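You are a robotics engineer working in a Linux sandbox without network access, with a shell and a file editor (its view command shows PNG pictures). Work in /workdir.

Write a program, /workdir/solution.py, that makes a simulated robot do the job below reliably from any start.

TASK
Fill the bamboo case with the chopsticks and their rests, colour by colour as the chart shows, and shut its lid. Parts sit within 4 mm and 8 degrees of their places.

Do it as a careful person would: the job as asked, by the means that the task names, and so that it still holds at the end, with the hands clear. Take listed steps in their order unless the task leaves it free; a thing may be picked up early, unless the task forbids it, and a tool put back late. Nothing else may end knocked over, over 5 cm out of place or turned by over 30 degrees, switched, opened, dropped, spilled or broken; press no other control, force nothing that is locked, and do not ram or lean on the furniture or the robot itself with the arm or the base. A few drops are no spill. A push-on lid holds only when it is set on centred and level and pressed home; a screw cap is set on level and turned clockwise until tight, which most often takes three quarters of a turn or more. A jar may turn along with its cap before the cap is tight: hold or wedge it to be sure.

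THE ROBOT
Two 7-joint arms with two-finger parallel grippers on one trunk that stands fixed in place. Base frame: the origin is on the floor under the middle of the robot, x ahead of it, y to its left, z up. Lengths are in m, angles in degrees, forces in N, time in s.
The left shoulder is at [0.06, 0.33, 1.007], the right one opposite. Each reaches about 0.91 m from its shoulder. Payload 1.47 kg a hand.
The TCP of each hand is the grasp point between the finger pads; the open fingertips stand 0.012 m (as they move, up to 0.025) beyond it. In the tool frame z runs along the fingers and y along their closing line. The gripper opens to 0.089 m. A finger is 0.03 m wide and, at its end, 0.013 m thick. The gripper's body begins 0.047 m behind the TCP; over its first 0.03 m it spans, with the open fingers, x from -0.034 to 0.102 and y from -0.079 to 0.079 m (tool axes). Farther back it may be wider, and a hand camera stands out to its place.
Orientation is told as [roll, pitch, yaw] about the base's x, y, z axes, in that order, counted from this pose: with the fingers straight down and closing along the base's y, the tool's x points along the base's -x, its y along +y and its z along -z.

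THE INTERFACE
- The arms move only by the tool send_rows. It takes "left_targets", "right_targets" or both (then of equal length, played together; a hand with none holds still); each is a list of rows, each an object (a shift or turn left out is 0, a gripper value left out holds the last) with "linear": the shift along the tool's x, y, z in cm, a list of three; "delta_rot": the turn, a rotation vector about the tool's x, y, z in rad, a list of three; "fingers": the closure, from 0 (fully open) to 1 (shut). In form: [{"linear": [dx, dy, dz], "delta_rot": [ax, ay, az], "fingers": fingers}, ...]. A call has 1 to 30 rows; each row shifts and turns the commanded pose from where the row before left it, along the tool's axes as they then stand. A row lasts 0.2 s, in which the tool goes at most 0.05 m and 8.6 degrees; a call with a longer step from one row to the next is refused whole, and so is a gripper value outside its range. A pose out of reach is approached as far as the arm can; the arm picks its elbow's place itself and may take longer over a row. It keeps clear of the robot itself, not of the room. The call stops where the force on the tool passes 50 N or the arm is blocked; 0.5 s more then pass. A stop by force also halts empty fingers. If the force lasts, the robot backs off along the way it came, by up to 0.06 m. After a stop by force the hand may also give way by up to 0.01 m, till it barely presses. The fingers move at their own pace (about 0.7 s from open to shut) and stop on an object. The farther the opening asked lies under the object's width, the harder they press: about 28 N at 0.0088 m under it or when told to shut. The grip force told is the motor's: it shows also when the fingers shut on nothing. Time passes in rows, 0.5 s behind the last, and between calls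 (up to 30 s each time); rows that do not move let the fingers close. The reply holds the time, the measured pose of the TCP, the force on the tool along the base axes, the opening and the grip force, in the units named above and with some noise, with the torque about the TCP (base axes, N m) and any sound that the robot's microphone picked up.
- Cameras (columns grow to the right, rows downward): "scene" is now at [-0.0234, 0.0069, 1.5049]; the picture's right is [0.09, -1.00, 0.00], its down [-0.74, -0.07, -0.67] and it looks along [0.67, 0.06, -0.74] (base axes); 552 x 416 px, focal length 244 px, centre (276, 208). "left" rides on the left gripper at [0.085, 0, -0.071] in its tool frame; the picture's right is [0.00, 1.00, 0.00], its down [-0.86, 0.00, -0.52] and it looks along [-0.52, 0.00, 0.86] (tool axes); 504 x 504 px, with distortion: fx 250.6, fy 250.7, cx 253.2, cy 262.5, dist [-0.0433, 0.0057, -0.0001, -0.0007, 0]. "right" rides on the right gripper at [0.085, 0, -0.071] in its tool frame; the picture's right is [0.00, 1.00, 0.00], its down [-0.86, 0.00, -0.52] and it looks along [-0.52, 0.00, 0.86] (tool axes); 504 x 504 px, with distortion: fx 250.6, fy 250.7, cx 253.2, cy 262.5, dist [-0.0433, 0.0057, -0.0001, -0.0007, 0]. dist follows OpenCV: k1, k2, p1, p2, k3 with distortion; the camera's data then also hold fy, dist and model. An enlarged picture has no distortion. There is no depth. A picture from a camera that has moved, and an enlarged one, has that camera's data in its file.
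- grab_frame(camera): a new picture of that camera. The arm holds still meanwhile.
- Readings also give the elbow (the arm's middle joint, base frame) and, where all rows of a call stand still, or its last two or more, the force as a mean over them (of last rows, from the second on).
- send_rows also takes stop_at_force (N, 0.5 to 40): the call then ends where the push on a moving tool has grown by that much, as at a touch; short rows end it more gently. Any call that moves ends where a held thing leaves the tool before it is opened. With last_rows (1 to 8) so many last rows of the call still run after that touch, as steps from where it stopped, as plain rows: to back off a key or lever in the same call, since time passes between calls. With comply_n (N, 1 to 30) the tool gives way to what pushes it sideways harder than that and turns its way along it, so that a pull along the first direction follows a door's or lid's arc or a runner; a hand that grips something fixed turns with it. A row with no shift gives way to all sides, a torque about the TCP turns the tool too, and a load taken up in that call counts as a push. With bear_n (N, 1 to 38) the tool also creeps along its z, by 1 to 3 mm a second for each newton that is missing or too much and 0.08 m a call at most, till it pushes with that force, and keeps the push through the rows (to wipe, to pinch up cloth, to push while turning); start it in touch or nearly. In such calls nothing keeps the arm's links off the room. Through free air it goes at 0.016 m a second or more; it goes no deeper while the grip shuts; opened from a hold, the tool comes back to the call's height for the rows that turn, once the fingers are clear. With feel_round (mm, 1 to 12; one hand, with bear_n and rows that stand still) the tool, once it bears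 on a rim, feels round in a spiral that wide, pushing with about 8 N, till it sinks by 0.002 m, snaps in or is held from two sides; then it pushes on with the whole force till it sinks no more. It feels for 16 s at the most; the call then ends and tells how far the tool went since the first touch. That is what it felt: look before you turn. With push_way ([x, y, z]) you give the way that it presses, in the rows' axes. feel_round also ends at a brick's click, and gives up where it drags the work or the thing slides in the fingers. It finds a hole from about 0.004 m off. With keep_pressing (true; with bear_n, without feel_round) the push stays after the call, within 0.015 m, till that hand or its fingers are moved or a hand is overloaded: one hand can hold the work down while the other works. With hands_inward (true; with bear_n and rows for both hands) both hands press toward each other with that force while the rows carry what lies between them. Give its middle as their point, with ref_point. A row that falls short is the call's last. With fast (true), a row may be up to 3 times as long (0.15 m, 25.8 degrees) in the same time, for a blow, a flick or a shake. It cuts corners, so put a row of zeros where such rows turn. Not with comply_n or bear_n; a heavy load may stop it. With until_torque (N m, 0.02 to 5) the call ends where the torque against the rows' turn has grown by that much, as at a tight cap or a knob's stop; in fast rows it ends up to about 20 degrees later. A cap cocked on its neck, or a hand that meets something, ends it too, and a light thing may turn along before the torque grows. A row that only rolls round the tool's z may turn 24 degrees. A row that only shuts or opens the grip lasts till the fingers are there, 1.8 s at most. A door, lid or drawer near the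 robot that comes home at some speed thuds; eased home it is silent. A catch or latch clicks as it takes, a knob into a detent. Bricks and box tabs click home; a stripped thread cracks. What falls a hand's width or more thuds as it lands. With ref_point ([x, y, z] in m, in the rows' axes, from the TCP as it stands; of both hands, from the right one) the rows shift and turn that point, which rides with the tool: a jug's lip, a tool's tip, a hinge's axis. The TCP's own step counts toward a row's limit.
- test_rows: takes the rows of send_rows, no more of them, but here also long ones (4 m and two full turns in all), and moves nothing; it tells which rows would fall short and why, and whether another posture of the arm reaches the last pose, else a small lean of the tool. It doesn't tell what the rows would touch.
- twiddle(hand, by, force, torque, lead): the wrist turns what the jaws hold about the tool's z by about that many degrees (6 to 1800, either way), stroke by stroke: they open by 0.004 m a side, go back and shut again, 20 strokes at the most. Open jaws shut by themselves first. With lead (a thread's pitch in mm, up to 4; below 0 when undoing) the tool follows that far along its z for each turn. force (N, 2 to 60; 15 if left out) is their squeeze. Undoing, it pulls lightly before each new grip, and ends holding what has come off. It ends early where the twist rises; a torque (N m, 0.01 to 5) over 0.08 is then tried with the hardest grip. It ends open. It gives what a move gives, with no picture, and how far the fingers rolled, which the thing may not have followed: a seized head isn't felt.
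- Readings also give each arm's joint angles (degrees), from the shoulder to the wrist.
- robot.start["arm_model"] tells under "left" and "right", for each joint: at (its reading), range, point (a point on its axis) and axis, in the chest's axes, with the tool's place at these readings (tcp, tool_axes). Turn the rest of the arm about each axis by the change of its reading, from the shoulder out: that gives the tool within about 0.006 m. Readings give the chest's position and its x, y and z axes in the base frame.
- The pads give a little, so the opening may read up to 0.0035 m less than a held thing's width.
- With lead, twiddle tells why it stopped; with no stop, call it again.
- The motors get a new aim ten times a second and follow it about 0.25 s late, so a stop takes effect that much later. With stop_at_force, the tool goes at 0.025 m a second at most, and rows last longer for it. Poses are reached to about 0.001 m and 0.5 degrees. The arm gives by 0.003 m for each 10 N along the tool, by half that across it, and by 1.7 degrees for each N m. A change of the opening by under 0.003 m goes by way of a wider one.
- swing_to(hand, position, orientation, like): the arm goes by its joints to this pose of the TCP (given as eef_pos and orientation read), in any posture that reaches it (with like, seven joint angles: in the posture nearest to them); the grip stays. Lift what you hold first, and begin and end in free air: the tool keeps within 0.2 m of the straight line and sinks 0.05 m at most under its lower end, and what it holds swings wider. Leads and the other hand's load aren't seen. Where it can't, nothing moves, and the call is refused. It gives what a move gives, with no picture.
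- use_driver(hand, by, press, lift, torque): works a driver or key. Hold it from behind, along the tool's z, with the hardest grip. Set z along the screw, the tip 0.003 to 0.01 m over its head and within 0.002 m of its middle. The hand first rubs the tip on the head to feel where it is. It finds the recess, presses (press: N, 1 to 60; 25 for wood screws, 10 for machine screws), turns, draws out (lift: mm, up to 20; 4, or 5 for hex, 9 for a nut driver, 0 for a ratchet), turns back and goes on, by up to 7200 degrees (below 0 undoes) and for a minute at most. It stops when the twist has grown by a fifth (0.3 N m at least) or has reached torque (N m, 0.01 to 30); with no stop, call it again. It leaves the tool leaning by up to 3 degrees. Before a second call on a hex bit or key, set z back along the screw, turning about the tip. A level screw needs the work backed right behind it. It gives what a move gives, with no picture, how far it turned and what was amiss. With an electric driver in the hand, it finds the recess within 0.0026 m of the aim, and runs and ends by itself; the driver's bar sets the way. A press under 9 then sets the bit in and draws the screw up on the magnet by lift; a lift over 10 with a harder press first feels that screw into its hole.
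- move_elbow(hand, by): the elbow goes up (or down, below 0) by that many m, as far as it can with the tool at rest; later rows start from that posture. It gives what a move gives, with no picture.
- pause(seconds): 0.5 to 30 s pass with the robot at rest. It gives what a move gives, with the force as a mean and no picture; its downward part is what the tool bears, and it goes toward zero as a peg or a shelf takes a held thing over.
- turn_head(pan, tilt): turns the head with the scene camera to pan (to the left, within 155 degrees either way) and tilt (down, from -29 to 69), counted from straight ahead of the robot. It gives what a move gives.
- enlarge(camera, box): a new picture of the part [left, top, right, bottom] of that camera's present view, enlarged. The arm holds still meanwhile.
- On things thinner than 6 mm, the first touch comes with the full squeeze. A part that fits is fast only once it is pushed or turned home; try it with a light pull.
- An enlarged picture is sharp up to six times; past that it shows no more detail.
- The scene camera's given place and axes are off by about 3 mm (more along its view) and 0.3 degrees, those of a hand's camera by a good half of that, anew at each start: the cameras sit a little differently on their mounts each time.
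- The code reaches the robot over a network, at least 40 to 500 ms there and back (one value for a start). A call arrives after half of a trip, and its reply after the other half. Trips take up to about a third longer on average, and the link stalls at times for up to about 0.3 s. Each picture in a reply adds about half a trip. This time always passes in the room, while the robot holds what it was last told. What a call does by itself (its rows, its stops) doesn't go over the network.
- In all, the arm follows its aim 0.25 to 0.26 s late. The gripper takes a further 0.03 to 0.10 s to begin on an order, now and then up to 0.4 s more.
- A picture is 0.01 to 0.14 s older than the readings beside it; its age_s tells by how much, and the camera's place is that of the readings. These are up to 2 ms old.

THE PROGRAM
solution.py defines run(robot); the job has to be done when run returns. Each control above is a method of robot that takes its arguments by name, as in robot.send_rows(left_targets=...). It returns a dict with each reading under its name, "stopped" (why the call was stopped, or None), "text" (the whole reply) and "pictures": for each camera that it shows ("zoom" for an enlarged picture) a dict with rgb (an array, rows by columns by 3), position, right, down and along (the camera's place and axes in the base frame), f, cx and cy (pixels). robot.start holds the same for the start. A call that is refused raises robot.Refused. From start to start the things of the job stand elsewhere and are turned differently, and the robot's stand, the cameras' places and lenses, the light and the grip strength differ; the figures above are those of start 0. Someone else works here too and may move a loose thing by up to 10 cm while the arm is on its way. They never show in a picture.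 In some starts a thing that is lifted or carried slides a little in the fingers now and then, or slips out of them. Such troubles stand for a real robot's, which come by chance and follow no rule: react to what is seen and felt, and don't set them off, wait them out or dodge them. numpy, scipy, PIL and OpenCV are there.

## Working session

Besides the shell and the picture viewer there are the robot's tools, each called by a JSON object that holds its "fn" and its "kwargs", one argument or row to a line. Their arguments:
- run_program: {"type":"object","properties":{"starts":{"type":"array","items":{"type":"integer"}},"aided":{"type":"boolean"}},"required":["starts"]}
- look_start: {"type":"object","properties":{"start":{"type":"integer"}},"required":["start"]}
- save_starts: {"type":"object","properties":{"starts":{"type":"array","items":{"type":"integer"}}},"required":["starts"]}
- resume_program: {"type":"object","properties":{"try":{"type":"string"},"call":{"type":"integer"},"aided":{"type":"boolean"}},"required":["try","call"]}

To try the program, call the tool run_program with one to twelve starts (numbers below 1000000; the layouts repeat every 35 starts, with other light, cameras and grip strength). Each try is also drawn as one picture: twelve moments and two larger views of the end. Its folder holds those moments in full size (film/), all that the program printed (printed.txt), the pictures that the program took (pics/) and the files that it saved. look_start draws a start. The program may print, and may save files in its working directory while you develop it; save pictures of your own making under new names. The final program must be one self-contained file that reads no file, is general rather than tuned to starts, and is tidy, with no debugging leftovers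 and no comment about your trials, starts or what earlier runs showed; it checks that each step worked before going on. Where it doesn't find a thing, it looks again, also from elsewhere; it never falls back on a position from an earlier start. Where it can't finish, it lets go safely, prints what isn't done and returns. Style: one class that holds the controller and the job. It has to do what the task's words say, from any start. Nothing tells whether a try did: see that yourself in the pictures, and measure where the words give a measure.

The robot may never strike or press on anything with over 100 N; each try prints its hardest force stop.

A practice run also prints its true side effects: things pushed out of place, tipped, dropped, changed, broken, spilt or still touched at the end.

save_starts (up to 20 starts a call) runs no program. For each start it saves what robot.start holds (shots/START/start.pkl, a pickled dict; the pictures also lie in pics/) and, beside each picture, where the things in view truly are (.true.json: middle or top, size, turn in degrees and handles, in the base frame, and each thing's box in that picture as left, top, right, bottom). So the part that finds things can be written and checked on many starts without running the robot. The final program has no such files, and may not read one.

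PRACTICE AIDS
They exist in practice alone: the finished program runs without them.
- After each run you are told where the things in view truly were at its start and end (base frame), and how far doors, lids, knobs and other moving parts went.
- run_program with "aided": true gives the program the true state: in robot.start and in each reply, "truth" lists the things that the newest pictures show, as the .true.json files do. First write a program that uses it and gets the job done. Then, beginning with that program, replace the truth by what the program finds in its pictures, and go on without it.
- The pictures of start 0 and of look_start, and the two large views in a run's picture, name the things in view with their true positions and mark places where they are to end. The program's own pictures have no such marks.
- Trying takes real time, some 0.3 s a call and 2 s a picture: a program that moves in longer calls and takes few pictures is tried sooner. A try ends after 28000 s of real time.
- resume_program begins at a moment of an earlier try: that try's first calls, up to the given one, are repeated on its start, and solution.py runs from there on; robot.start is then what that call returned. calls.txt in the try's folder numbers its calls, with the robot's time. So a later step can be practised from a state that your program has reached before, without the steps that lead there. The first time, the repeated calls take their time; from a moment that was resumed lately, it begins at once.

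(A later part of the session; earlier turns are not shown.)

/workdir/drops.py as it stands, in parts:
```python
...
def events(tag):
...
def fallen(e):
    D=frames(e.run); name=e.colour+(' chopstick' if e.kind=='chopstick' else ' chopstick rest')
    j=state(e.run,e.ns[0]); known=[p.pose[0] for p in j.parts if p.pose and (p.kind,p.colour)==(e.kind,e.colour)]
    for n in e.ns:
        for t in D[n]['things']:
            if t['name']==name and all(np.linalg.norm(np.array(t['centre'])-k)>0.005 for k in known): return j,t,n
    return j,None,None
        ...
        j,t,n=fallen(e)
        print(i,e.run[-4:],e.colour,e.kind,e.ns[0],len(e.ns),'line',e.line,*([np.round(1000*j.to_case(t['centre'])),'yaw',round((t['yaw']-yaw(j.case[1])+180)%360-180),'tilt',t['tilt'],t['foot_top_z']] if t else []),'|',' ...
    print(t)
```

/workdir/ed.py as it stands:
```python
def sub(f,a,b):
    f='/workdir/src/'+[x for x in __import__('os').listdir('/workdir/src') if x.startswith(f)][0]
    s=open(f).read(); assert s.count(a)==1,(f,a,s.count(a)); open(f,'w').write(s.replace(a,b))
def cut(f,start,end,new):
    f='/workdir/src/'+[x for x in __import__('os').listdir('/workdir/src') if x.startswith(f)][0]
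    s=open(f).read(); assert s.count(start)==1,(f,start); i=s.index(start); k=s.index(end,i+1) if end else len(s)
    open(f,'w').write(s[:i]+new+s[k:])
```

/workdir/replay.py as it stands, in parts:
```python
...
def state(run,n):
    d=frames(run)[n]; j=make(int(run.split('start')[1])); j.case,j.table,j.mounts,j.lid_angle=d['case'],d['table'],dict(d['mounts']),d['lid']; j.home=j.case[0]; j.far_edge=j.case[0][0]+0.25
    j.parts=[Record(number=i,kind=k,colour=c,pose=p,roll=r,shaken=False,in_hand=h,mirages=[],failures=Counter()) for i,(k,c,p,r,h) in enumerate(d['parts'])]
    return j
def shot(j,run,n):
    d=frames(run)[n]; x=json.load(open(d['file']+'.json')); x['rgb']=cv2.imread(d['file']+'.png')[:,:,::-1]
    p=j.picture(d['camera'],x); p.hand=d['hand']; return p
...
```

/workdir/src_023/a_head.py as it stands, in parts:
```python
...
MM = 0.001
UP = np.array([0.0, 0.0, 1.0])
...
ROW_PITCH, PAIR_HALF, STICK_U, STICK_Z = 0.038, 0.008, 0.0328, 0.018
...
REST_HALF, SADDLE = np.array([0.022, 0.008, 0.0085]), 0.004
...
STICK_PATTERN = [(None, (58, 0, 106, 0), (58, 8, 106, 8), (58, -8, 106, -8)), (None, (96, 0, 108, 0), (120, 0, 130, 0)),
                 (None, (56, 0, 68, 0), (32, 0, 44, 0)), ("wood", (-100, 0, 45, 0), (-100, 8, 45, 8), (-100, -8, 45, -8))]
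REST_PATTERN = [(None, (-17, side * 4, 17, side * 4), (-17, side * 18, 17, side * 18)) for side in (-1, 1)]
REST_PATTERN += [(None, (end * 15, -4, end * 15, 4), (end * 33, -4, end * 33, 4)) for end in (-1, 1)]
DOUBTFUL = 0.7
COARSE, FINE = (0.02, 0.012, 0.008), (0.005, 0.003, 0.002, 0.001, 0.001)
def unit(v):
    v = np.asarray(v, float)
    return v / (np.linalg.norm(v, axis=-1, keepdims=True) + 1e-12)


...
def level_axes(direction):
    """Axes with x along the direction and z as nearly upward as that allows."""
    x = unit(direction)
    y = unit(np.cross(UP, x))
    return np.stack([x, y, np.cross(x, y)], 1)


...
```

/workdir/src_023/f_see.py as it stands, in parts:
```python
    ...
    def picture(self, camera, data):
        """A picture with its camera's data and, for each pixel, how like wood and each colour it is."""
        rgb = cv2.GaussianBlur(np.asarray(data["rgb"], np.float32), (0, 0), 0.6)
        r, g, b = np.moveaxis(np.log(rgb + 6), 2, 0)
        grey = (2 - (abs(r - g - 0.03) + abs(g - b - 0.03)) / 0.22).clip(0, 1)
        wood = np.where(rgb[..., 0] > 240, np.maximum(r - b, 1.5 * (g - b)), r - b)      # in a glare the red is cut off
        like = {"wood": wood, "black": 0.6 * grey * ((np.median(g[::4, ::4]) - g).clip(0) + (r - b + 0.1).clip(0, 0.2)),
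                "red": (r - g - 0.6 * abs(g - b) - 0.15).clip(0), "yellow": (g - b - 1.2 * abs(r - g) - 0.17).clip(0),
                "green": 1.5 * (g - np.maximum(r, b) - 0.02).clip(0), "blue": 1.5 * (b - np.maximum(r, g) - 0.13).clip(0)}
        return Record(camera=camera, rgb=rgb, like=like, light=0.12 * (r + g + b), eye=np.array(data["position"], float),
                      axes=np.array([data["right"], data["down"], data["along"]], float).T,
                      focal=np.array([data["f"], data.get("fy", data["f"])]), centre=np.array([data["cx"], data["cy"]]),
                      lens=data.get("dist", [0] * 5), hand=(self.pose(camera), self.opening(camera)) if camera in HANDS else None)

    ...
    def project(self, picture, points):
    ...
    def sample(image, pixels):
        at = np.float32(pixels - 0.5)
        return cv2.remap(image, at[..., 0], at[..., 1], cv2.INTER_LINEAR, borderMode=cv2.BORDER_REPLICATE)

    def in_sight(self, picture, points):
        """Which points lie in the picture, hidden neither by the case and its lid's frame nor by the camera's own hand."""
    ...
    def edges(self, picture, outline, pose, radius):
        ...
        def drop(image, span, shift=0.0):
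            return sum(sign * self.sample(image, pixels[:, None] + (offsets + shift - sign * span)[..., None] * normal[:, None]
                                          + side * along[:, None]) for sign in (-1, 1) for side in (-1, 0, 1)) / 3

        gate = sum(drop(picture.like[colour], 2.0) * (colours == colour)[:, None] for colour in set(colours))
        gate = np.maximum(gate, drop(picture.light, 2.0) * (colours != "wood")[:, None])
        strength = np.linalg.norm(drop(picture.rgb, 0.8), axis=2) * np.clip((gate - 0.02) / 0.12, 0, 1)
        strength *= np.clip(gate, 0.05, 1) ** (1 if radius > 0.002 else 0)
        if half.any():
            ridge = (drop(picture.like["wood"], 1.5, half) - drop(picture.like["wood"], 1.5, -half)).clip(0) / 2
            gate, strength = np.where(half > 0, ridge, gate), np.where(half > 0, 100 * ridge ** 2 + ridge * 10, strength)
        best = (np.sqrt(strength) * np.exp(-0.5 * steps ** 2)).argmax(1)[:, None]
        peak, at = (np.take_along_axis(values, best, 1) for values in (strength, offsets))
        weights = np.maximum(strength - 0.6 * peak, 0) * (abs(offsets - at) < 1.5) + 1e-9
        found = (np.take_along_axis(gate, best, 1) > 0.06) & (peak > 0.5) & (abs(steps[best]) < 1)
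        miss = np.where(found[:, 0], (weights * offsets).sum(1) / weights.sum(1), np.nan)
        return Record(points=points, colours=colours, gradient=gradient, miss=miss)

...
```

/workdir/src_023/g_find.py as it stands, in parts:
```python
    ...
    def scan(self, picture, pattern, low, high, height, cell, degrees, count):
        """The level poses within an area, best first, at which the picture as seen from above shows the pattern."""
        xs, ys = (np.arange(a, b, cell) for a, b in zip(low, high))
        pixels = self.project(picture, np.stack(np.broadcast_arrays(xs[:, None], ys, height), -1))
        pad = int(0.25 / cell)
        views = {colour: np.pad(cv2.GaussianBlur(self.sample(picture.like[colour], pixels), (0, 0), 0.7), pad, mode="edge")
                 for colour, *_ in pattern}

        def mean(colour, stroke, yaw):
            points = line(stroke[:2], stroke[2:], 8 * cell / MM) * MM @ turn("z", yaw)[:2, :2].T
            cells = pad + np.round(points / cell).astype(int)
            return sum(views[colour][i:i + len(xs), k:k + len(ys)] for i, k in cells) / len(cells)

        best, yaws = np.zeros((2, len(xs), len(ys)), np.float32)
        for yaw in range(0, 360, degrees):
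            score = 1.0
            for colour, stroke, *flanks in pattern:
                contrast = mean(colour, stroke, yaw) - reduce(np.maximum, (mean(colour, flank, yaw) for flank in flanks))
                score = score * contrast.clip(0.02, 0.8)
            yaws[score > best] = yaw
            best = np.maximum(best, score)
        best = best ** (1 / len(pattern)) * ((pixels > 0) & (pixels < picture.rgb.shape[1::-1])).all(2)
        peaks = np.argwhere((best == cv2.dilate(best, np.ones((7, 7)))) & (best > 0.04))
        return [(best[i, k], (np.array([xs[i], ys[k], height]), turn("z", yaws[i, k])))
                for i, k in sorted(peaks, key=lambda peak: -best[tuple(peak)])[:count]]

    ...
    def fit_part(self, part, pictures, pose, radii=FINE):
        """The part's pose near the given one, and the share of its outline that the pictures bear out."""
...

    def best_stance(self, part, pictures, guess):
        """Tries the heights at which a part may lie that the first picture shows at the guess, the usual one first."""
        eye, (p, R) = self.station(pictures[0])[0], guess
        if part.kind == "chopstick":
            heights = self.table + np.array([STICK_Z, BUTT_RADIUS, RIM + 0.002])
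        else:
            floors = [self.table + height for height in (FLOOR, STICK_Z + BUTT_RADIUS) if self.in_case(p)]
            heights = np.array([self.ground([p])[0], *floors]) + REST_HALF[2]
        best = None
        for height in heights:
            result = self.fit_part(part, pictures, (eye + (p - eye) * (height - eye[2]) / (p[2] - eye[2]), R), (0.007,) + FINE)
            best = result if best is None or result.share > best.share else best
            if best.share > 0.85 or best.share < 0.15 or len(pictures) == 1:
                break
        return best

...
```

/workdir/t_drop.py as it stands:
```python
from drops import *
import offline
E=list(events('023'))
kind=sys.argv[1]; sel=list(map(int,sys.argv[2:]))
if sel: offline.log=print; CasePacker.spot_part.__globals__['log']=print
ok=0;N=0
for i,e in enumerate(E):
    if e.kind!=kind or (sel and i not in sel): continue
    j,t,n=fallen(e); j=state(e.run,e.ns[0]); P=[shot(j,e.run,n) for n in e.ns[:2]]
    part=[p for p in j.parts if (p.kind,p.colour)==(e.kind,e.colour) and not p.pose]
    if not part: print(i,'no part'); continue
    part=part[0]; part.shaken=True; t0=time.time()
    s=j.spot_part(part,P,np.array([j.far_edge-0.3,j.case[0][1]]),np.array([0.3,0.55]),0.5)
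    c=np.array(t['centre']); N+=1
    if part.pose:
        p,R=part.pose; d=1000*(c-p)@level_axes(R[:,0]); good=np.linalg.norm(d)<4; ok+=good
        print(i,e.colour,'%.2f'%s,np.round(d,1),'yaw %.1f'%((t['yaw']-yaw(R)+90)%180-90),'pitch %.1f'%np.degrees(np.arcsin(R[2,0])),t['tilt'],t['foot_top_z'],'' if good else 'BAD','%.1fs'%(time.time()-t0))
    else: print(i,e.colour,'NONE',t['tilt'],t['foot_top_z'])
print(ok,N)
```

```bash
cd /workdir; python - <<'EOF'
from ed import *
sub('f','''like = {"wood": wood, "black"''','''like = {"wood": wood, "shaft": 2 * g - b - 0.5 * r,
                "black"''')
sub('f','''            ridge = (drop(picture.like["wood"], 1.5, half) - drop(picture.like["wood"], 1.5, -half)).clip(0) / 2
''','''            ridge = np.max([drop(picture.like[key], 1.5, half) - drop(picture.like[key], 1.5, -half) for key in ("wood", "shaft")], 0).clip(0) / 2
''')
sub('g','''    def best_stance(''','''    def plainness(self, part, picture, middles, ways):
        """How plainly the picture shows the part's pattern at each of these middles, with its length along these ways."""
        def mean(colour, stroke):
            x, y = np.linspace(stroke[:2], stroke[2:], 12).T[..., None] * MM
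            return self.sample(picture.like[colour], self.project(picture, middles[:, None] + x * ways[:, None] + y * across[:, None])).mean(1)

        across = unit(np.cross(ways, picture.eye - middles))
        contrasts = [mean(colour or part.colour, stroke) - np.max([mean(colour or part.colour, flank) for flank in flanks], 0)
                     for colour, stroke, *flanks in PATTERNS[part.kind]]
        return np.sqrt(np.clip(contrasts, 0, 0.8)).mean(0)

    def settle(self, part, pictures, guess):
        """The pose at any height and slope where the pictures best show a part that the first one shows at the guess."""
        (p, R), random, count = guess, np.random.default_rng(0), 1500
        half, spread = (0.08, 0.002) if part.kind == "chopstick" else (0.015, 0.006)
        ends = p + np.outer((half, -half), R[:, 0])
        rays = (pictures[0].eye - ends) / (pictures[0].eye - ends)[:, 2:]
        best = ends + (self.table + random.uniform(0.002, 0.05, (count, 2, 1)) - ends[:, 2:]) * rays
        for scale in 0.75 ** np.arange(8):
            tries = np.resize(best, (count, 2, 3)) + scale * (random.normal(0, spread, (count, 2, 3)) + random.normal(0, 0.003, (count, 2, 1)) * rays)
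            middles, ways = tries.mean(1), unit(tries[:, 0] - tries[:, 1])
            scores = np.mean([self.plainness(part, picture, middles, ways) for picture in pictures], 0)
            best = tries[np.argsort(-scores)[:count // 15]]
        first, last = np.median(best, 0)
        return Record(share=scores.max(), pose=((first + last) / 2, level_axes(first - last)))

    def best_stance(''')
sub('a','''DOUBTFUL = 0.7''','''PATTERNS = {"chopstick": [(c and "shaft", *s) for c, *s in STICK_PATTERN], "rest": REST_PATTERN}
DOUBTFUL = 0.7''')
EOF
cat > t_settle.py <<'EOF'
from drops import *
E=list(events('023'))
kind=sys.argv[1]; sel=list(map(int,sys.argv[2:])); o=[]
for i,e in enumerate(E):
    if e.kind!=kind or (sel and i not in sel) or i in (5,26): continue
    j,t,n=fallen(e); j=state(e.run,e.ns[0]); c=np.array(t['centre'])
    part=[p for p in j.parts if (p.kind,p.colour)==(e.kind,e.colour) and not p.pose][0]; part.shaken=True
    for ns in (e.ns[:2],e.ns[2:4],e.ns[4:6]):
        P=[shot(j,e.run,n) for n in ns]
        if len(P)<2 or not all(j.in_sight(p,c[None]+0.01*UP)[0] for p in P): continue
        stick=kind=='chopstick'
        pattern=[(colour or part.colour,*s) for colour,*s in (STICK_PATTERN if stick else REST_PATTERN)]
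        G=j.scan(P[0],pattern,c[:2]-0.03,c[:2]+0.03,j.table+(STICK_Z if stick else REST_HALF[2]),0.002,2 if stick else 10,3)
        if not G: print(i,'no guess'); continue
        t0=time.time(); r=j.settle(part,P,G[0][1]); dt=time.time()-t0
        def rep(r):
            p,R=r.pose; d=1000*(c-p)@level_axes(R[:,0]); return '%.2f %s yaw %.1f pitch %.1f %s'%(r.share,np.round(d,1),(t['yaw']-yaw(R)+90)%180-90,np.degrees(np.arcsin(R[2,0])),'BAD' if np.linalg.norm(d)>4 else '')
        print(i,e.colour,ns,'%.2f'%np.linalg.norm(P[0].eye-c),rep(r),'|',rep(j.fit_part(part,P,r.pose)) if stick else '',t['tilt'],t['foot_top_z'],'%.1fs'%dt)
EOF
python t_settle.py chopstick; python t_settle.py rest
```

```text
2 no guess
2 no guess
2 yellow [54, 55] 0.26 0.22 [ 25.8 -19.    0. ] yaw -59.4 pitch 3.3 BAD | 0.17 [ 23.3 -18.7   0.9] yaw -63.9 pitch -0.7 BAD 4 [0.76, 0.773] 0.6s
4 red [14, 15] 0.24 0.09 [24.8  0.6 -4.6] yaw -81.5 pitch -14.5 BAD | 0.00 [49.  -1.2  8.6] yaw -84.1 pitch -4.9 BAD 90 [0.745, 0.777] 0.5s
4 red [16, 17] 0.20 0.08 [16.2  1.5 -9.9] yaw -86.0 pitch -21.3 BAD | 0.00 [45.2 -0.6  9.9] yaw -87.2 pitch -27.5 BAD 90 [0.745, 0.777] 0.5s
8 green [51, 52] 0.24 0.17 [ 35.4 -25.8  13. ] yaw -7.3 pitch -2.2 BAD | 0.06 [-15.5 -24.   10.5] yaw -5.9 pitch -0.1 BAD 91 [0.759, 0.778] 0.5s
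8 green [53, 54] 0.23 0.17 [32.8 -1.8 -0.7] yaw -1.9 pitch 9.7 BAD | 0.01 [-17.   -0.6   0.8] yaw -0.3 pitch 6.4 BAD 91 [0.759, 0.778] 0.5s
9 green [57, 58] 0.26 0.17 [28.8 19.6  4.7] yaw -3.7 pitch 11.4 BAD | 0.10 [59.  19.9  4.8] yaw -2.8 pitch 11.4 BAD 90 [0.743, 0.785] 0.5s
9 green [59, 60] 0.26 0.17 [26.  19.3  3.3] yaw -0.9 pitch 3.3 BAD | 0.12 [57.1 20.1  5.4] yaw -1.8 pitch 3.1 BAD 90 [0.743, 0.785] 0.6s
9 green [61, 62] 0.25 0.17 [13.8 18.7 -0.2] yaw -6.1 pitch -17.9 BAD | 0.08 [12.8 19.   1.8] yaw -2.9 pitch -13.1 BAD 90 [0.743, 0.785] 0.5s
10 blue [80, 81] 0.28 0.15 [-29.8  -0.3  -2.7] yaw 1.5 pitch -3.4 BAD | 0.00 [-59.3   0.9   0.4] yaw -0.4 pitch -2.1 BAD 179 [0.738, 0.748] 0.7s
10 blue [82, 83] 0.23 0.10 [ 26.9   1.2 -13.5] yaw 3.4 pitch -16.4 BAD | 0.18 [  0.9   0.7 -13.5] yaw 0.2 pitch -16.4 BAD 179 [0.738, 0.748] 1.0s
11 no guess
11 no guess
12 yellow [36, 37] 0.27 0.75 [  4.7   3.1 -11.7] yaw -1.4 pitch -6.9 BAD | 0.91 [ 0.4 -0.9  1.1] yaw 0.2 pitch 1.6  1 [0.757, 0.77] 0.5s
12 yellow [38, 39] 0.31 0.30 [ 29.4  20.6 -27.9] yaw 4.6 pitch 7.6 BAD | 0.62 [ 29.4  22.4 -27.9] yaw 4.8 pitch 7.6 BAD 1 [0.757, 0.77] 0.6s
12 yellow [40, 41] 0.28 0.77 [-11.5   0.8   4. ] yaw -1.0 pitch 5.1 BAD | 1.00 [ 1.6 -1.1 -1.2] yaw 0.6 pitch 1.2  1 [0.757, 0.77] 0.6s
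13 green [72, 73] 0.24 0.16 [23.6 10.2  3.5] yaw 6.5 pitch 3.5 BAD | 0.05 [20.2 14.4  7.3] yaw 8.4 pitch 4.0 BAD 44 [0.759, 0.78] 0.5s
13 green [74, 75] 0.23 0.12 [23.3  9.6  9.4] yaw -78.8 pitch -4.1 BAD | 0.05 [-3.9  9.3  4.2] yaw -78.4 pitch 0.9 BAD 44 [0.759, 0.78] 0.6s
13 green [76, 77] 0.21 0.16 [33.4 10.1  8.9] yaw 7.5 pitch -5.0 BAD | 0.00 [-11.5   6.5   0.5] yaw 5.4 pitch 4.1 BAD 44 [0.759, 0.78] 0.7s
16 yellow [29, 30] 0.24 0.26 [37.9  0.6 25.4] yaw -1.3 pitch 10.1 BAD | 0.16 [85.8  2.5 25.4] yaw -0.2 pitch 10.1 BAD 14 [0.745, 0.804] 0.8s
17 blue [69, 70] 0.23 0.09 [24.2 -0.6 18.1] yaw 56.7 pitch -3.2 BAD | 0.03 [41.8 -1.9 10. ] yaw 64.1 pitch 0.1 BAD 43 [0.756, 0.779] 0.6s
18 black [93, 94] 0.25 0.30 [ 42.6 -21.6  10.7] yaw 63.8 pitch 6.7 BAD | 0.17 [ 50.7 -20.   16.4] yaw 67.3 pitch 4.7 BAD 21 [0.762, 0.775] 0.9s
18 black [95, 96] 0.23 0.30 [27.6 14.1 15.6] yaw -37.2 pitch 6.3 BAD | 0.21 [54.6 15.9 15.4] yaw -41.2 pitch 6.3 BAD 21 [0.762, 0.775] 0.7s
18 black [97, 98] 0.26 0.15 [ -2.1 -26.7   2.6] yaw 76.0 pitch 17.4 BAD | 0.18 [ 28.9 -24.1   6.7] yaw 76.4 pitch 11.2 BAD 21 [0.762, 0.775] 0.5s
19 red [20, 21] 0.25 0.08 [ 20.5   9.2 -11.5] yaw 36.3 pitch 1.8 BAD | 0.03 [ 20.8  10.4 -11.5] yaw 37.3 pitch 1.8 BAD 90 [0.766, 0.774] 0.8s
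22 black [123, 124] 0.25 0.74 [-5.4  0.8 -0.5] yaw 1.0 pitch -5.8 BAD | 0.75 [-2.6 -0.1 -0.5] yaw 0.4 pitch -5.8  0 [0.761, 0.768] 0.8s
22 black [125, 126] 0.24 0.75 [-2.5  2.4  5.2] yaw 1.6 pitch -3.3 BAD | 0.88 [-0.2  0.3 -0.4] yaw 0.1 pitch -0.2  0 [0.761, 0.768] 0.8s
23 yellow [29, 30] 0.24 0.07 [ 26.3 -18.4  18. ] yaw -17.4 pitch 1.7 BAD | 0.09 [57.5 -1.6 -1.8] yaw -0.0 pitch 7.5 BAD 47 [0.758, 0.786] 0.5s
23 yellow [31, 32] 0.27 0.10 [ 10.1 -11.8  -6.2] yaw -13.1 pitch -14.8 BAD | 0.04 [ 15.9 -10.    2. ] yaw -9.7 pitch -17.7 BAD 47 [0.758, 0.786] 0.5s
27 green [46, 47] 0.24 0.17 [27.4  1.2  1. ] yaw -1.1 pitch 16.1 BAD | 0.00 [27.4  0.6 -0. ] yaw -0.7 pitch 14.0 BAD 14 [0.74, 0.801] 0.6s
28 no guess
28 blue [72, 73] 0.25 0.10 [ 30.2 -24.3   2.6] yaw -70.9 pitch 3.9 BAD | 0.07 [ 30.5 -22.5   2.6] yaw -68.7 pitch 3.9 BAD 79 [0.76, 0.773] 0.6s
28 no guess
31 no guess
32 no guess
33 yellow [44, 45] 0.25 0.12 [ 34.9 -20.3   2.2] yaw 36.9 pitch 10.2 BAD | 0.01 [ 29.7 -20.    2.2] yaw 37.6 pitch 10.2 BAD 44 [0.761, 0.774] 0.8s
33 yellow [46, 47] 0.20 0.14 [ 32.3 -22.6   3.2] yaw 33.9 pitch 7.8 BAD | 0.00 [ 31.6 -18.2   3.5] yaw 28.8 pitch 7.8 BAD 44 [0.761, 0.774] 0.5s
33 yellow [48, 49] 0.24 0.15 [ 35.3 -21.4   6.4] yaw 37.1 pitch 10.0 BAD | 0.00 [ 38.1 -19.8   4.1] yaw 41.0 pitch 8.0 BAD 44 [0.761, 0.774] 0.5s
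40 yellow [37, 38] 0.24 0.38 [19.2 -0.4 -3. ] yaw -2.8 pitch -14.5 BAD | 0.94 [ 0.4 -0.3  1.3] yaw -0.2 pitch -1.6  46 [0.759, 0.776] 0.5s
41 green [56, 57] 0.25 0.07 [ 32.  -13.5   8.4] yaw 28.4 pitch 3.2 BAD | 0.12 [ 28.1 -14.4   9.5] yaw 25.7 pitch 2.6 BAD 1 [0.762, 0.771] 0.6s
0 red [24, 25] 0.27 0.82 [ 3.3 -0.4 -4.7] yaw -0.7 pitch -13.4 BAD |  0 [0.745, 0.762] 0.7s
0 red [26, 27] 0.17 0.74 [ 3.8 -0.3 -7.2] yaw 1.7 pitch 0.6 BAD |  0 [0.745, 0.762] 0.6s
1 red [34, 35] 0.27 0.73 [ -3.3   1.4 -14.9] yaw 1.7 pitch 10.2 BAD |  0 [0.745, 0.762] 0.6s
1 red [36, 37] 0.17 0.80 [ 4.   1.1 -4.6] yaw 0.0 pitch -0.3 BAD |  0 [0.745, 0.762] 0.5s
3 green [100, 101] 0.30 0.80 [-0.   0.9 -6.2] yaw -2.1 pitch 0.2 BAD |  0 [0.745, 0.762] 0.5s
3 green [102, 103] 0.17 0.78 [ 0.7 -0.6 -6. ] yaw 0.4 pitch -2.1 BAD |  0 [0.745, 0.762] 0.4s
6 green [108, 109] 0.26 0.74 [ -1.5   2.4 -12.3] yaw -20.4 pitch -46.3 BAD |  0 [0.74, 0.757] 0.4s
6 green [110, 111] 0.17 0.81 [2.4 5.2 2. ] yaw 0.5 pitch 3.7 BAD |  0 [0.74, 0.757] 0.5s
7 green [114, 115] 0.27 0.62 [  5.1   4.2 -17.4] yaw -17.8 pitch -40.3 BAD |  0 [0.74, 0.757] 0.5s
7 green [116, 117] 0.17 0.77 [1.9 0.  2.5] yaw -0.8 pitch -23.0  |  0 [0.74, 0.757] 0.5s
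14 green [126, 127] 0.25 0.84 [-11.8   0.2 -10.5] yaw -13.7 pitch 58.0 BAD |  90 [0.745, 0.789] 0.5s
14 green [128, 129] 0.24 0.54 [ 7.  -0.2 -9.1] yaw -42.2 pitch -50.4 BAD |  90 [0.745, 0.789] 0.6s
14 green [130, 131] 0.21 0.60 [-11.9   0.  -10.1] yaw 25.6 pitch 57.7 BAD |  90 [0.745, 0.789] 0.6s
15 blue [231, 232] 0.26 0.68 [ 2.   1.9 -1.6] yaw 0.5 pitch -5.5  |  0 [0.74, 0.757] 0.3s
15 blue [233, 234] 0.17 0.74 [ 1.4 -2.1 -3.6] yaw -4.2 pitch -8.7 BAD |  0 [0.74, 0.757] 0.3s
20 green [64, 65] 0.26 0.76 [-12.4  -2.5 -16. ] yaw -12.6 pitch 68.1 BAD |  0 [0.74, 0.757] 0.3s
20 green [66, 67] 0.17 0.72 [ 2.6 -0.2  3.9] yaw -13.6 pitch -3.4 BAD |  0 [0.74, 0.757] 0.4s
21 blue [90, 91] 0.26 0.75 [  6.9   0.9 -11.3] yaw -1.1 pitch -25.2 BAD |  65 [0.759, 0.781] 0.7s
21 blue [92, 93] 0.17 0.72 [ 2.8 -0.8  0.9] yaw 2.1 pitch 0.3  |  65 [0.759, 0.781] 0.7s
24 black [160, 161] 0.25 0.59 [ 0.3  5.5 -1.9] yaw 0.2 pitch 10.7 BAD |  90 [0.74, 0.756] 0.7s
24 black [162, 163] 0.22 0.51 [-6.5  5.8  6.2] yaw -6.5 pitch 1.8 BAD |  90 [0.74, 0.756] 0.4s
24 black [164, 165] 0.17 0.71 [-0.2  2.9  6.3] yaw -9.9 pitch -4.2 BAD |  90 [0.74, 0.756] 0.4s
25 black [184, 185] 0.26 0.66 [-1.1  0.   1.2] yaw -11.3 pitch -17.2  |  38 [0.752, 0.787] 0.4s
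25 black [186, 187] 0.20 0.68 [-6.8 -1.6  4.3] yaw 2.4 pitch -13.2 BAD |  38 [0.752, 0.787] 0.4s
25 black [188, 189] 0.17 0.68 [-10.8   4.8   7.1] yaw -48.1 pitch -28.7 BAD |  38 [0.752, 0.787] 0.4s
29 black [125, 126] 0.23 0.73 [ 4.8 -2.5 -1.2] yaw 0.2 pitch 16.4 BAD |  9 [0.759, 0.783] 0.4s
29 black [127, 128] 0.17 0.68 [ 2.9  0.7 -3.7] yaw -2.4 pitch 12.8 BAD |  9 [0.759, 0.783] 0.5s
30 black [136, 137] 0.25 0.71 [-2.4 -2.3 -4.2] yaw 5.6 pitch -10.5 BAD |  110 [0.745, 0.783] 0.6s
30 black [138, 139] 0.21 0.72 [-2.9 -2.4 -3.5] yaw 4.7 pitch -6.3 BAD |  110 [0.745, 0.783] 0.4s
34 yellow [74, 75] 0.28 0.78 [  2.3   1.8 -15.5] yaw -1.1 pitch 15.5 BAD |  148 [0.74, 0.779] 0.5s
34 yellow [76, 77] 0.16 0.72 [-2.8 -5.2 -3.3] yaw 9.0 pitch -20.1 BAD |  148 [0.74, 0.779] 0.5s
34 yellow [78, 79] 0.21 0.71 [ 5.3  1.1 -1.3] yaw 2.0 pitch 24.5 BAD |  148 [0.74, 0.779] 0.5s
35 red [26, 27] 0.24 0.87 [ 0.3  0.5 -1.6] yaw 3.0 pitch 12.1  |  28 [0.749, 0.786] 0.5s
35 red [28, 29] 0.16 0.78 [ 2.9 -0.3 -4.1] yaw -0.3 pitch -19.7 BAD |  28 [0.749, 0.786] 0.5s
35 red [30, 31] 0.21 0.89 [-3.2  0.1 -3.4] yaw -1.9 pitch 32.8 BAD |  28 [0.749, 0.786] 0.4s
36 yellow [70, 71] 0.29 0.62 [ 2.3  1.5 15.1] yaw 0.0 pitch -5.5 BAD |  142 [0.74, 0.78] 0.5s
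36 yellow [72, 73] 0.21 0.82 [ 0.6 -1.  -7. ] yaw -8.1 pitch -4.9 BAD |  142 [0.74, 0.78] 0.5s
36 yellow [74, 75] 0.16 0.67 [ 1.9 -2.  -0.6] yaw 7.3 pitch 27.1  |  142 [0.74, 0.78] 0.5s
37 yellow [96, 97] 0.25 0.74 [-7.1  2.7  8. ] yaw -9.8 pitch 67.3 BAD |  0 [0.75, 0.767] 0.5s
37 yellow [98, 99] 0.17 0.78 [ 4.8 -1.7  5.7] yaw -4.8 pitch 6.7 BAD |  0 [0.75, 0.767] 0.5s
38 green [117, 118] 0.26 0.73 [-2.8 -1.5 -5.2] yaw 0.5 pitch -42.7 BAD |  90 [0.745, 0.777] 0.5s
38 green [119, 120] 0.21 0.74 [2.5 1.8 0.8] yaw -1.1 pitch 3.6  |  90 [0.745, 0.777] 0.6s
38 green [121, 122] 0.17 0.73 [ 2.   1.5 -5.4] yaw 3.1 pitch 22.4 BAD |  90 [0.745, 0.777] 0.9s
39 red [26, 27] 0.26 0.89 [ 3.6 -0.  -3.4] yaw -9.8 pitch 20.8 BAD |  0 [0.745, 0.762] 0.8s
39 red [28, 29] 0.17 0.82 [-3.8 -0.7 -4.7] yaw 0.5 pitch 5.7 BAD |  0 [0.745, 0.762] 0.5s
42 green [70, 71] 0.25 0.71 [6.6 4.4 8.6] yaw -0.6 pitch 23.3 BAD |  69 [0.744, 0.781] 0.5s
42 green [72, 73] 0.21 0.75 [ 2.4  2.1 -1.2] yaw -0.9 pitch 11.0  |  69 [0.744, 0.781] 0.5s
42 green [74, 75] 0.16 0.71 [ 2.2  1.9 -2. ] yaw -1.4 pitch -23.3  |  69 [0.744, 0.781] 0.4s
```

```bash
cd /workdir; python - <<'EOF'
from ed import *
cut('g','''        xs, ys = (np.arange(a, b, cell)''','''        def mean(colour, stroke, yaw)''','''        pad = int(np.abs([strokes for _, *some in pattern for strokes in some]).max() * 1.25 * MM / cell) + 1
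        xs, ys = (np.arange(a - pad * cell, b + pad * cell, cell) for a, b in zip(low, high))
        pixels = self.project(picture, np.stack(np.broadcast_arrays(xs[:, None], ys, height), -1))
        views = {colour: cv2.GaussianBlur(self.sample(picture.like[colour], pixels), (0, 0), 0.7) for colour, *_ in pattern}
        xs, ys, pixels = xs[pad:-pad], ys[pad:-pad], pixels[pad:-pad, pad:-pad]

''')
EOF
python t_settle.py chopstick; python t_drop.py chopstick
```

```text
2 yellow [50, 51] 0.25 0.81 [-2.6 -1.3 -1.2] yaw -0.1 pitch -1.2  | 1.00 [-0.5 -0.9 -1.3] yaw 0.3 pitch -1.4  4 [0.76, 0.773] 0.7s
2 yellow [52, 53] 0.25 0.82 [-1.7  0.5 -6.1] yaw 0.8 pitch 1.5 BAD | 0.98 [-0.7 -0.5 -2.2] yaw 0.2 pitch -1.6  4 [0.76, 0.773] 0.6s
2 yellow [54, 55] 0.26 0.63 [-3.9 -8.9  5.8] yaw 6.0 pitch -1.6 BAD | 0.59 [ 0.5 -1.7  5.8] yaw 1.3 pitch -1.6 BAD 4 [0.76, 0.773] 0.6s
4 red [14, 15] 0.24 0.80 [-1.4 -0.5 -1.9] yaw -0.8 pitch -8.3  | 1.00 [-0.6 -0.4  0.6] yaw -0.2 pitch -6.4  90 [0.745, 0.777] 0.6s
4 red [16, 17] 0.20 0.81 [ 0.3 -0.6 -0.1] yaw -0.6 pitch -6.3  | 1.00 [-0.3 -0.2  0.1] yaw -0.2 pitch -6.3  90 [0.745, 0.777] 0.6s
8 green [51, 52] 0.24 0.74 [-4.1  0.8  5.2] yaw 0.3 pitch 0.4 BAD | 0.91 [-0.7  0.7 -0.2] yaw -0.0 pitch -3.4  91 [0.759, 0.778] 0.5s
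8 green [53, 54] 0.23 0.74 [-2.   0.9  5.5] yaw 0.4 pitch 1.6 BAD | 0.88 [-0.9  1.  -1.2] yaw 0.0 pitch -4.0  91 [0.759, 0.778] 0.5s
9 green [57, 58] 0.26 0.70 [-17.   -0.5  17.3] yaw -0.0 pitch 7.8 BAD | 0.82 [-14.2  -0.7  17.3] yaw -0.3 pitch 7.8 BAD 90 [0.743, 0.785] 0.6s
9 green [59, 60] 0.26 0.73 [-3.7  0.3 -0.6] yaw -0.0 pitch 9.8  | 0.94 [ 0.2 -0.3 -0.8] yaw -0.2 pitch 9.6  90 [0.743, 0.785] 0.6s
9 green [61, 62] 0.25 0.71 [-2.  -0.1 -1.3] yaw -1.1 pitch 9.3  | 0.98 [-0.4  0.4 -1.3] yaw -0.3 pitch 9.1  90 [0.743, 0.785] 1.1s
10 blue [80, 81] 0.28 0.68 [-1.3  0.2 -4.3] yaw 0.6 pitch 2.8 BAD | 0.70 [-0.3 -0.6  0.4] yaw -0.3 pitch 1.1  179 [0.738, 0.748] 1.1s
10 blue [82, 83] 0.23 0.72 [-0.5 -1.  -2.8] yaw -0.7 pitch 5.0  | 0.77 [ 0.  -0.4 -2.8] yaw -0.4 pitch 5.0  179 [0.738, 0.748] 1.1s
11 blue [97, 98] 0.25 0.68 [-1.9  0.9 -2.5] yaw -0.5 pitch -7.2  | 0.92 [ 0.2  0.3 -0.4] yaw -0.6 pitch -6.3  6 [0.745, 0.775] 0.6s
11 blue [99, 100] 0.20 0.70 [-1.9  0.4  0.1] yaw -0.0 pitch -4.8  | 0.92 [0.1 0.1 0.1] yaw -0.4 pitch -6.0  6 [0.745, 0.775] 0.7s
12 yellow [36, 37] 0.27 0.80 [-5.5 -1.8  2.7] yaw -0.1 pitch -0.7 BAD | 0.91 [ 0.4 -1.1  1.9] yaw 0.3 pitch 2.0  1 [0.757, 0.77] 1.0s
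12 yellow [38, 39] 0.31 0.45 [-7.8 -0.5 -0.9] yaw 3.4 pitch 4.8 BAD | 0.68 [ 2.5  1.4 -0.9] yaw 2.3 pitch 4.8  1 [0.757, 0.77] 0.9s
12 yellow [40, 41] 0.28 0.77 [-8.9  0.3  2.2] yaw -0.7 pitch 4.3 BAD | 1.00 [ 1.6 -1.1 -1.2] yaw 0.6 pitch 1.2  1 [0.757, 0.77] 0.9s
13 green [72, 73] 0.24 0.74 [ -4.1   2.9 -15.8] yaw -1.3 pitch -13.0 BAD | 0.71 [ 1.5  1.6 -3. ] yaw 0.0 pitch -4.2  44 [0.759, 0.78] 0.6s
13 green [74, 75] 0.23 0.68 [-12.7  -9.5  -5.7] yaw 6.7 pitch -19.3 BAD | 0.21 [-7.  -5.6 -5.7] yaw 4.0 pitch -19.2 BAD 44 [0.759, 0.78] 0.6s
13 green [76, 77] 0.21 0.65 [-2.6 -9.9  5.3] yaw 7.2 pitch 0.0 BAD | 0.27 [ 1.1 -6.2  0.2] yaw 4.7 pitch -2.7 BAD 44 [0.759, 0.78] 0.6s
16 yellow [29, 30] 0.24 0.76 [-11.1  -0.1  -1.4] yaw -0.7 pitch -17.1 BAD | 0.93 [-1.4 -0.1 -1.4] yaw -0.7 pitch -17.1  14 [0.745, 0.804] 0.6s
17 blue [69, 70] 0.23 0.72 [-3.7  1.3  0.1] yaw 0.1 pitch 4.0  | 0.88 [ 0.6  0.2 -1.1] yaw -0.3 pitch 3.0  43 [0.756, 0.779] 0.5s
18 black [93, 94] 0.25 0.76 [-2.7 -1.8  1. ] yaw -1.0 pitch -0.9  | 0.93 [ 0.4 -1.   1.2] yaw -0.5 pitch -1.1  21 [0.762, 0.775] 0.5s
18 black [95, 96] 0.23 0.74 [-3.3 -1.8  1.9] yaw -1.1 pitch -0.3 BAD | 0.97 [ 0.3 -1.   0.1] yaw -0.5 pitch -1.3  21 [0.762, 0.775] 0.5s
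18 black [97, 98] 0.26 0.73 [-0.5 -2.6  1.6] yaw -0.8 pitch -0.1  | 0.95 [ 0.9 -1.1  1.6] yaw -0.3 pitch -0.1  21 [0.762, 0.775] 0.7s
19 red [20, 21] 0.25 0.82 [-3.7 -1.2  0.9] yaw -0.0 pitch 2.4  | 1.00 [-0.2 -0.5 -0.1] yaw 0.3 pitch 0.8  90 [0.766, 0.774] 0.6s
22 black [123, 124] 0.25 0.74 [-6.2  0.9  0.9] yaw 1.0 pitch -5.6 BAD | 0.78 [-4.4 -0.   0.9] yaw 0.4 pitch -5.6 BAD 0 [0.761, 0.768] 0.6s
22 black [125, 126] 0.24 0.75 [-1.9  2.1  4.1] yaw 2.0 pitch -4.7 BAD | 0.88 [-0.2  0.3 -0.4] yaw 0.1 pitch -0.2  0 [0.761, 0.768] 1.0s
23 yellow [29, 30] 0.24 0.69 [-5.6  1.   1.5] yaw -0.4 pitch -6.6 BAD | 1.00 [0.5 1.5 0.3] yaw 0.1 pitch -4.5  47 [0.758, 0.786] 0.6s
23 yellow [31, 32] 0.27 0.74 [-1.1  2.7 -3.4] yaw -0.1 pitch -6.8 BAD | 1.00 [0.1 1.5 0.1] yaw 0.0 pitch -4.5  47 [0.758, 0.786] 0.7s
27 green [46, 47] 0.24 0.75 [-1.4 -0.4 -0.2] yaw -1.1 pitch -16.2  | 0.92 [-0.3 -0.6  0.4] yaw -0.7 pitch -14.2  14 [0.74, 0.801] 0.6s
28 blue [70, 71] 0.25 0.70 [-2.5  0.3  3.5] yaw -0.8 pitch -1.9 BAD | 1.00 [0.6 0.6 0.4] yaw -0.7 pitch -1.5  79 [0.76, 0.773] 0.9s
28 blue [72, 73] 0.25 0.70 [-2.3  0.1  4. ] yaw -1.0 pitch -2.3 BAD | 0.98 [ 1.1  1.  -0.4] yaw -0.8 pitch -1.3  79 [0.76, 0.773] 0.9s
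28 blue [74, 75] 0.23 0.68 [-1.2 -0.1 -1.5] yaw -0.9 pitch -2.0  | 1.00 [ 0.9  0.8 -0.4] yaw -0.7 pitch -1.4  79 [0.76, 0.773] 0.9s
31 red [16, 17] 0.24 0.80 [-4.6 -2.   1. ] yaw -0.6 pitch -0.6 BAD | 0.98 [ 0.7 -1.4 -0. ] yaw -0.2 pitch 0.8  44 [0.757, 0.77] 0.9s
32 red [25, 26] 0.24 0.77 [-1.3  0.5  0.2] yaw -0.0 pitch 0.4  | 1.00 [0.8 0.5 0.2] yaw -0.3 pitch 0.4  1 [0.762, 0.771] 0.7s
33 yellow [44, 45] 0.25 0.82 [-5.5 -1.6  2.2] yaw -0.5 pitch -1.1 BAD | 1.00 [-0.3 -1.3  0.5] yaw 0.1 pitch -0.6  44 [0.761, 0.774] 0.7s
33 yellow [46, 47] 0.20 0.82 [-4.2 -2.  16.4] yaw -0.5 pitch 2.2 BAD | 0.87 [-2.5 -1.2 16.4] yaw 0.1 pitch 2.2 BAD 44 [0.761, 0.774] 0.9s
33 yellow [48, 49] 0.24 0.82 [-2.1  0.4 -6.5] yaw 0.6 pitch 1.3 BAD | 1.00 [-0.2 -1.   0.5] yaw 0.1 pitch -0.2  44 [0.761, 0.774] 1.0s
40 yellow [37, 38] 0.24 0.81 [ 0.  -0.2 -1.3] yaw 0.0 pitch -2.1  | 0.95 [ 0.4 -0.3  1.3] yaw -0.2 pitch -1.6  46 [0.759, 0.776] 0.5s
41 green [56, 57] 0.25 0.78 [ 1.7  0.2 -1.8] yaw -0.7 pitch 0.4  | 0.97 [0.3 0.7 0.3] yaw -0.2 pitch 0.7  1 [0.762, 0.771] 0.7s
2 yellow 1.00 [-0.5 -0.9 -1.3] yaw 0.3 pitch -1.4 4 [0.76, 0.773]  2.8s
4 red 1.00 [-0.6 -0.4  0.7] yaw -0.2 pitch -6.3 90 [0.745, 0.777]  2.8s
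5 red 0.97 [-333.9  -40.7    0.6] yaw 10.5 pitch 0.6 90 [0.745, 0.777] BAD 2.8s
8 green 0.91 [-0.8  0.7 -0.1] yaw -0.0 pitch -3.4 91 [0.759, 0.778]  3.5s
9 green 0.83 [-13.5  -0.4   6.4] yaw -0.5 pitch -0.0 90 [0.743, 0.785] BAD 4.4s
10 blue 0.68 [-0.3 -0.5  0.2] yaw -0.4 pitch 0.8 179 [0.738, 0.748]  11.6s
11 blue 0.92 [ 0.3  0.3 -0.3] yaw -0.5 pitch -6.2 6 [0.745, 0.775]  4.3s
12 yellow NONE 1 [0.757, 0.77]
13 green 0.82 [ 1.1  1.2 -0.3] yaw 0.2 pitch -2.8 44 [0.759, 0.78]  15.0s
16 yellow 0.82 [-6.4 -3.1 31.7] yaw 0.9 pitch 0.0 14 [0.745, 0.804] BAD 4.4s
17 blue 0.88 [ 0.5  0.2 -1.1] yaw -0.3 pitch 3.0 43 [0.756, 0.779]  3.4s
18 black 0.93 [ 0.4 -1.   1.2] yaw -0.5 pitch -1.0 21 [0.762, 0.775]  3.1s
19 red 1.00 [-0.2 -0.5 -0.1] yaw 0.3 pitch 0.7 90 [0.766, 0.774]  3.7s
22 black NONE 0 [0.761, 0.768]
23 yellow NONE 47 [0.758, 0.786]
26 red NONE 96 [0.761, 0.769]
27 green 0.92 [-0.3 -0.6  0.5] yaw -0.6 pitch -14.0 14 [0.74, 0.801]  4.0s
28 blue 1.00 [0.6 0.6 0.4] yaw -0.7 pitch -1.4 79 [0.76, 0.773]  3.7s
31 red 0.98 [ 0.7 -1.4  0. ] yaw -0.2 pitch 0.8 44 [0.757, 0.77]  2.8s
32 red 1.00 [0.8 0.5 0.2] yaw -0.3 pitch 0.4 1 [0.762, 0.771]  2.8s
33 yellow 1.00 [-0.3 -1.3  0.5] yaw 0.1 pitch -0.5 44 [0.761, 0.774]  3.7s
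40 yellow 0.97 [ 0.4 -0.4  1.4] yaw -0.2 pitch -1.5 46 [0.759, 0.776]  4.1s
41 green 0.97 [0.3 0.7 0.4] yaw -0.2 pitch 0.7 1 [0.762, 0.771]  3.5s
16 23
```

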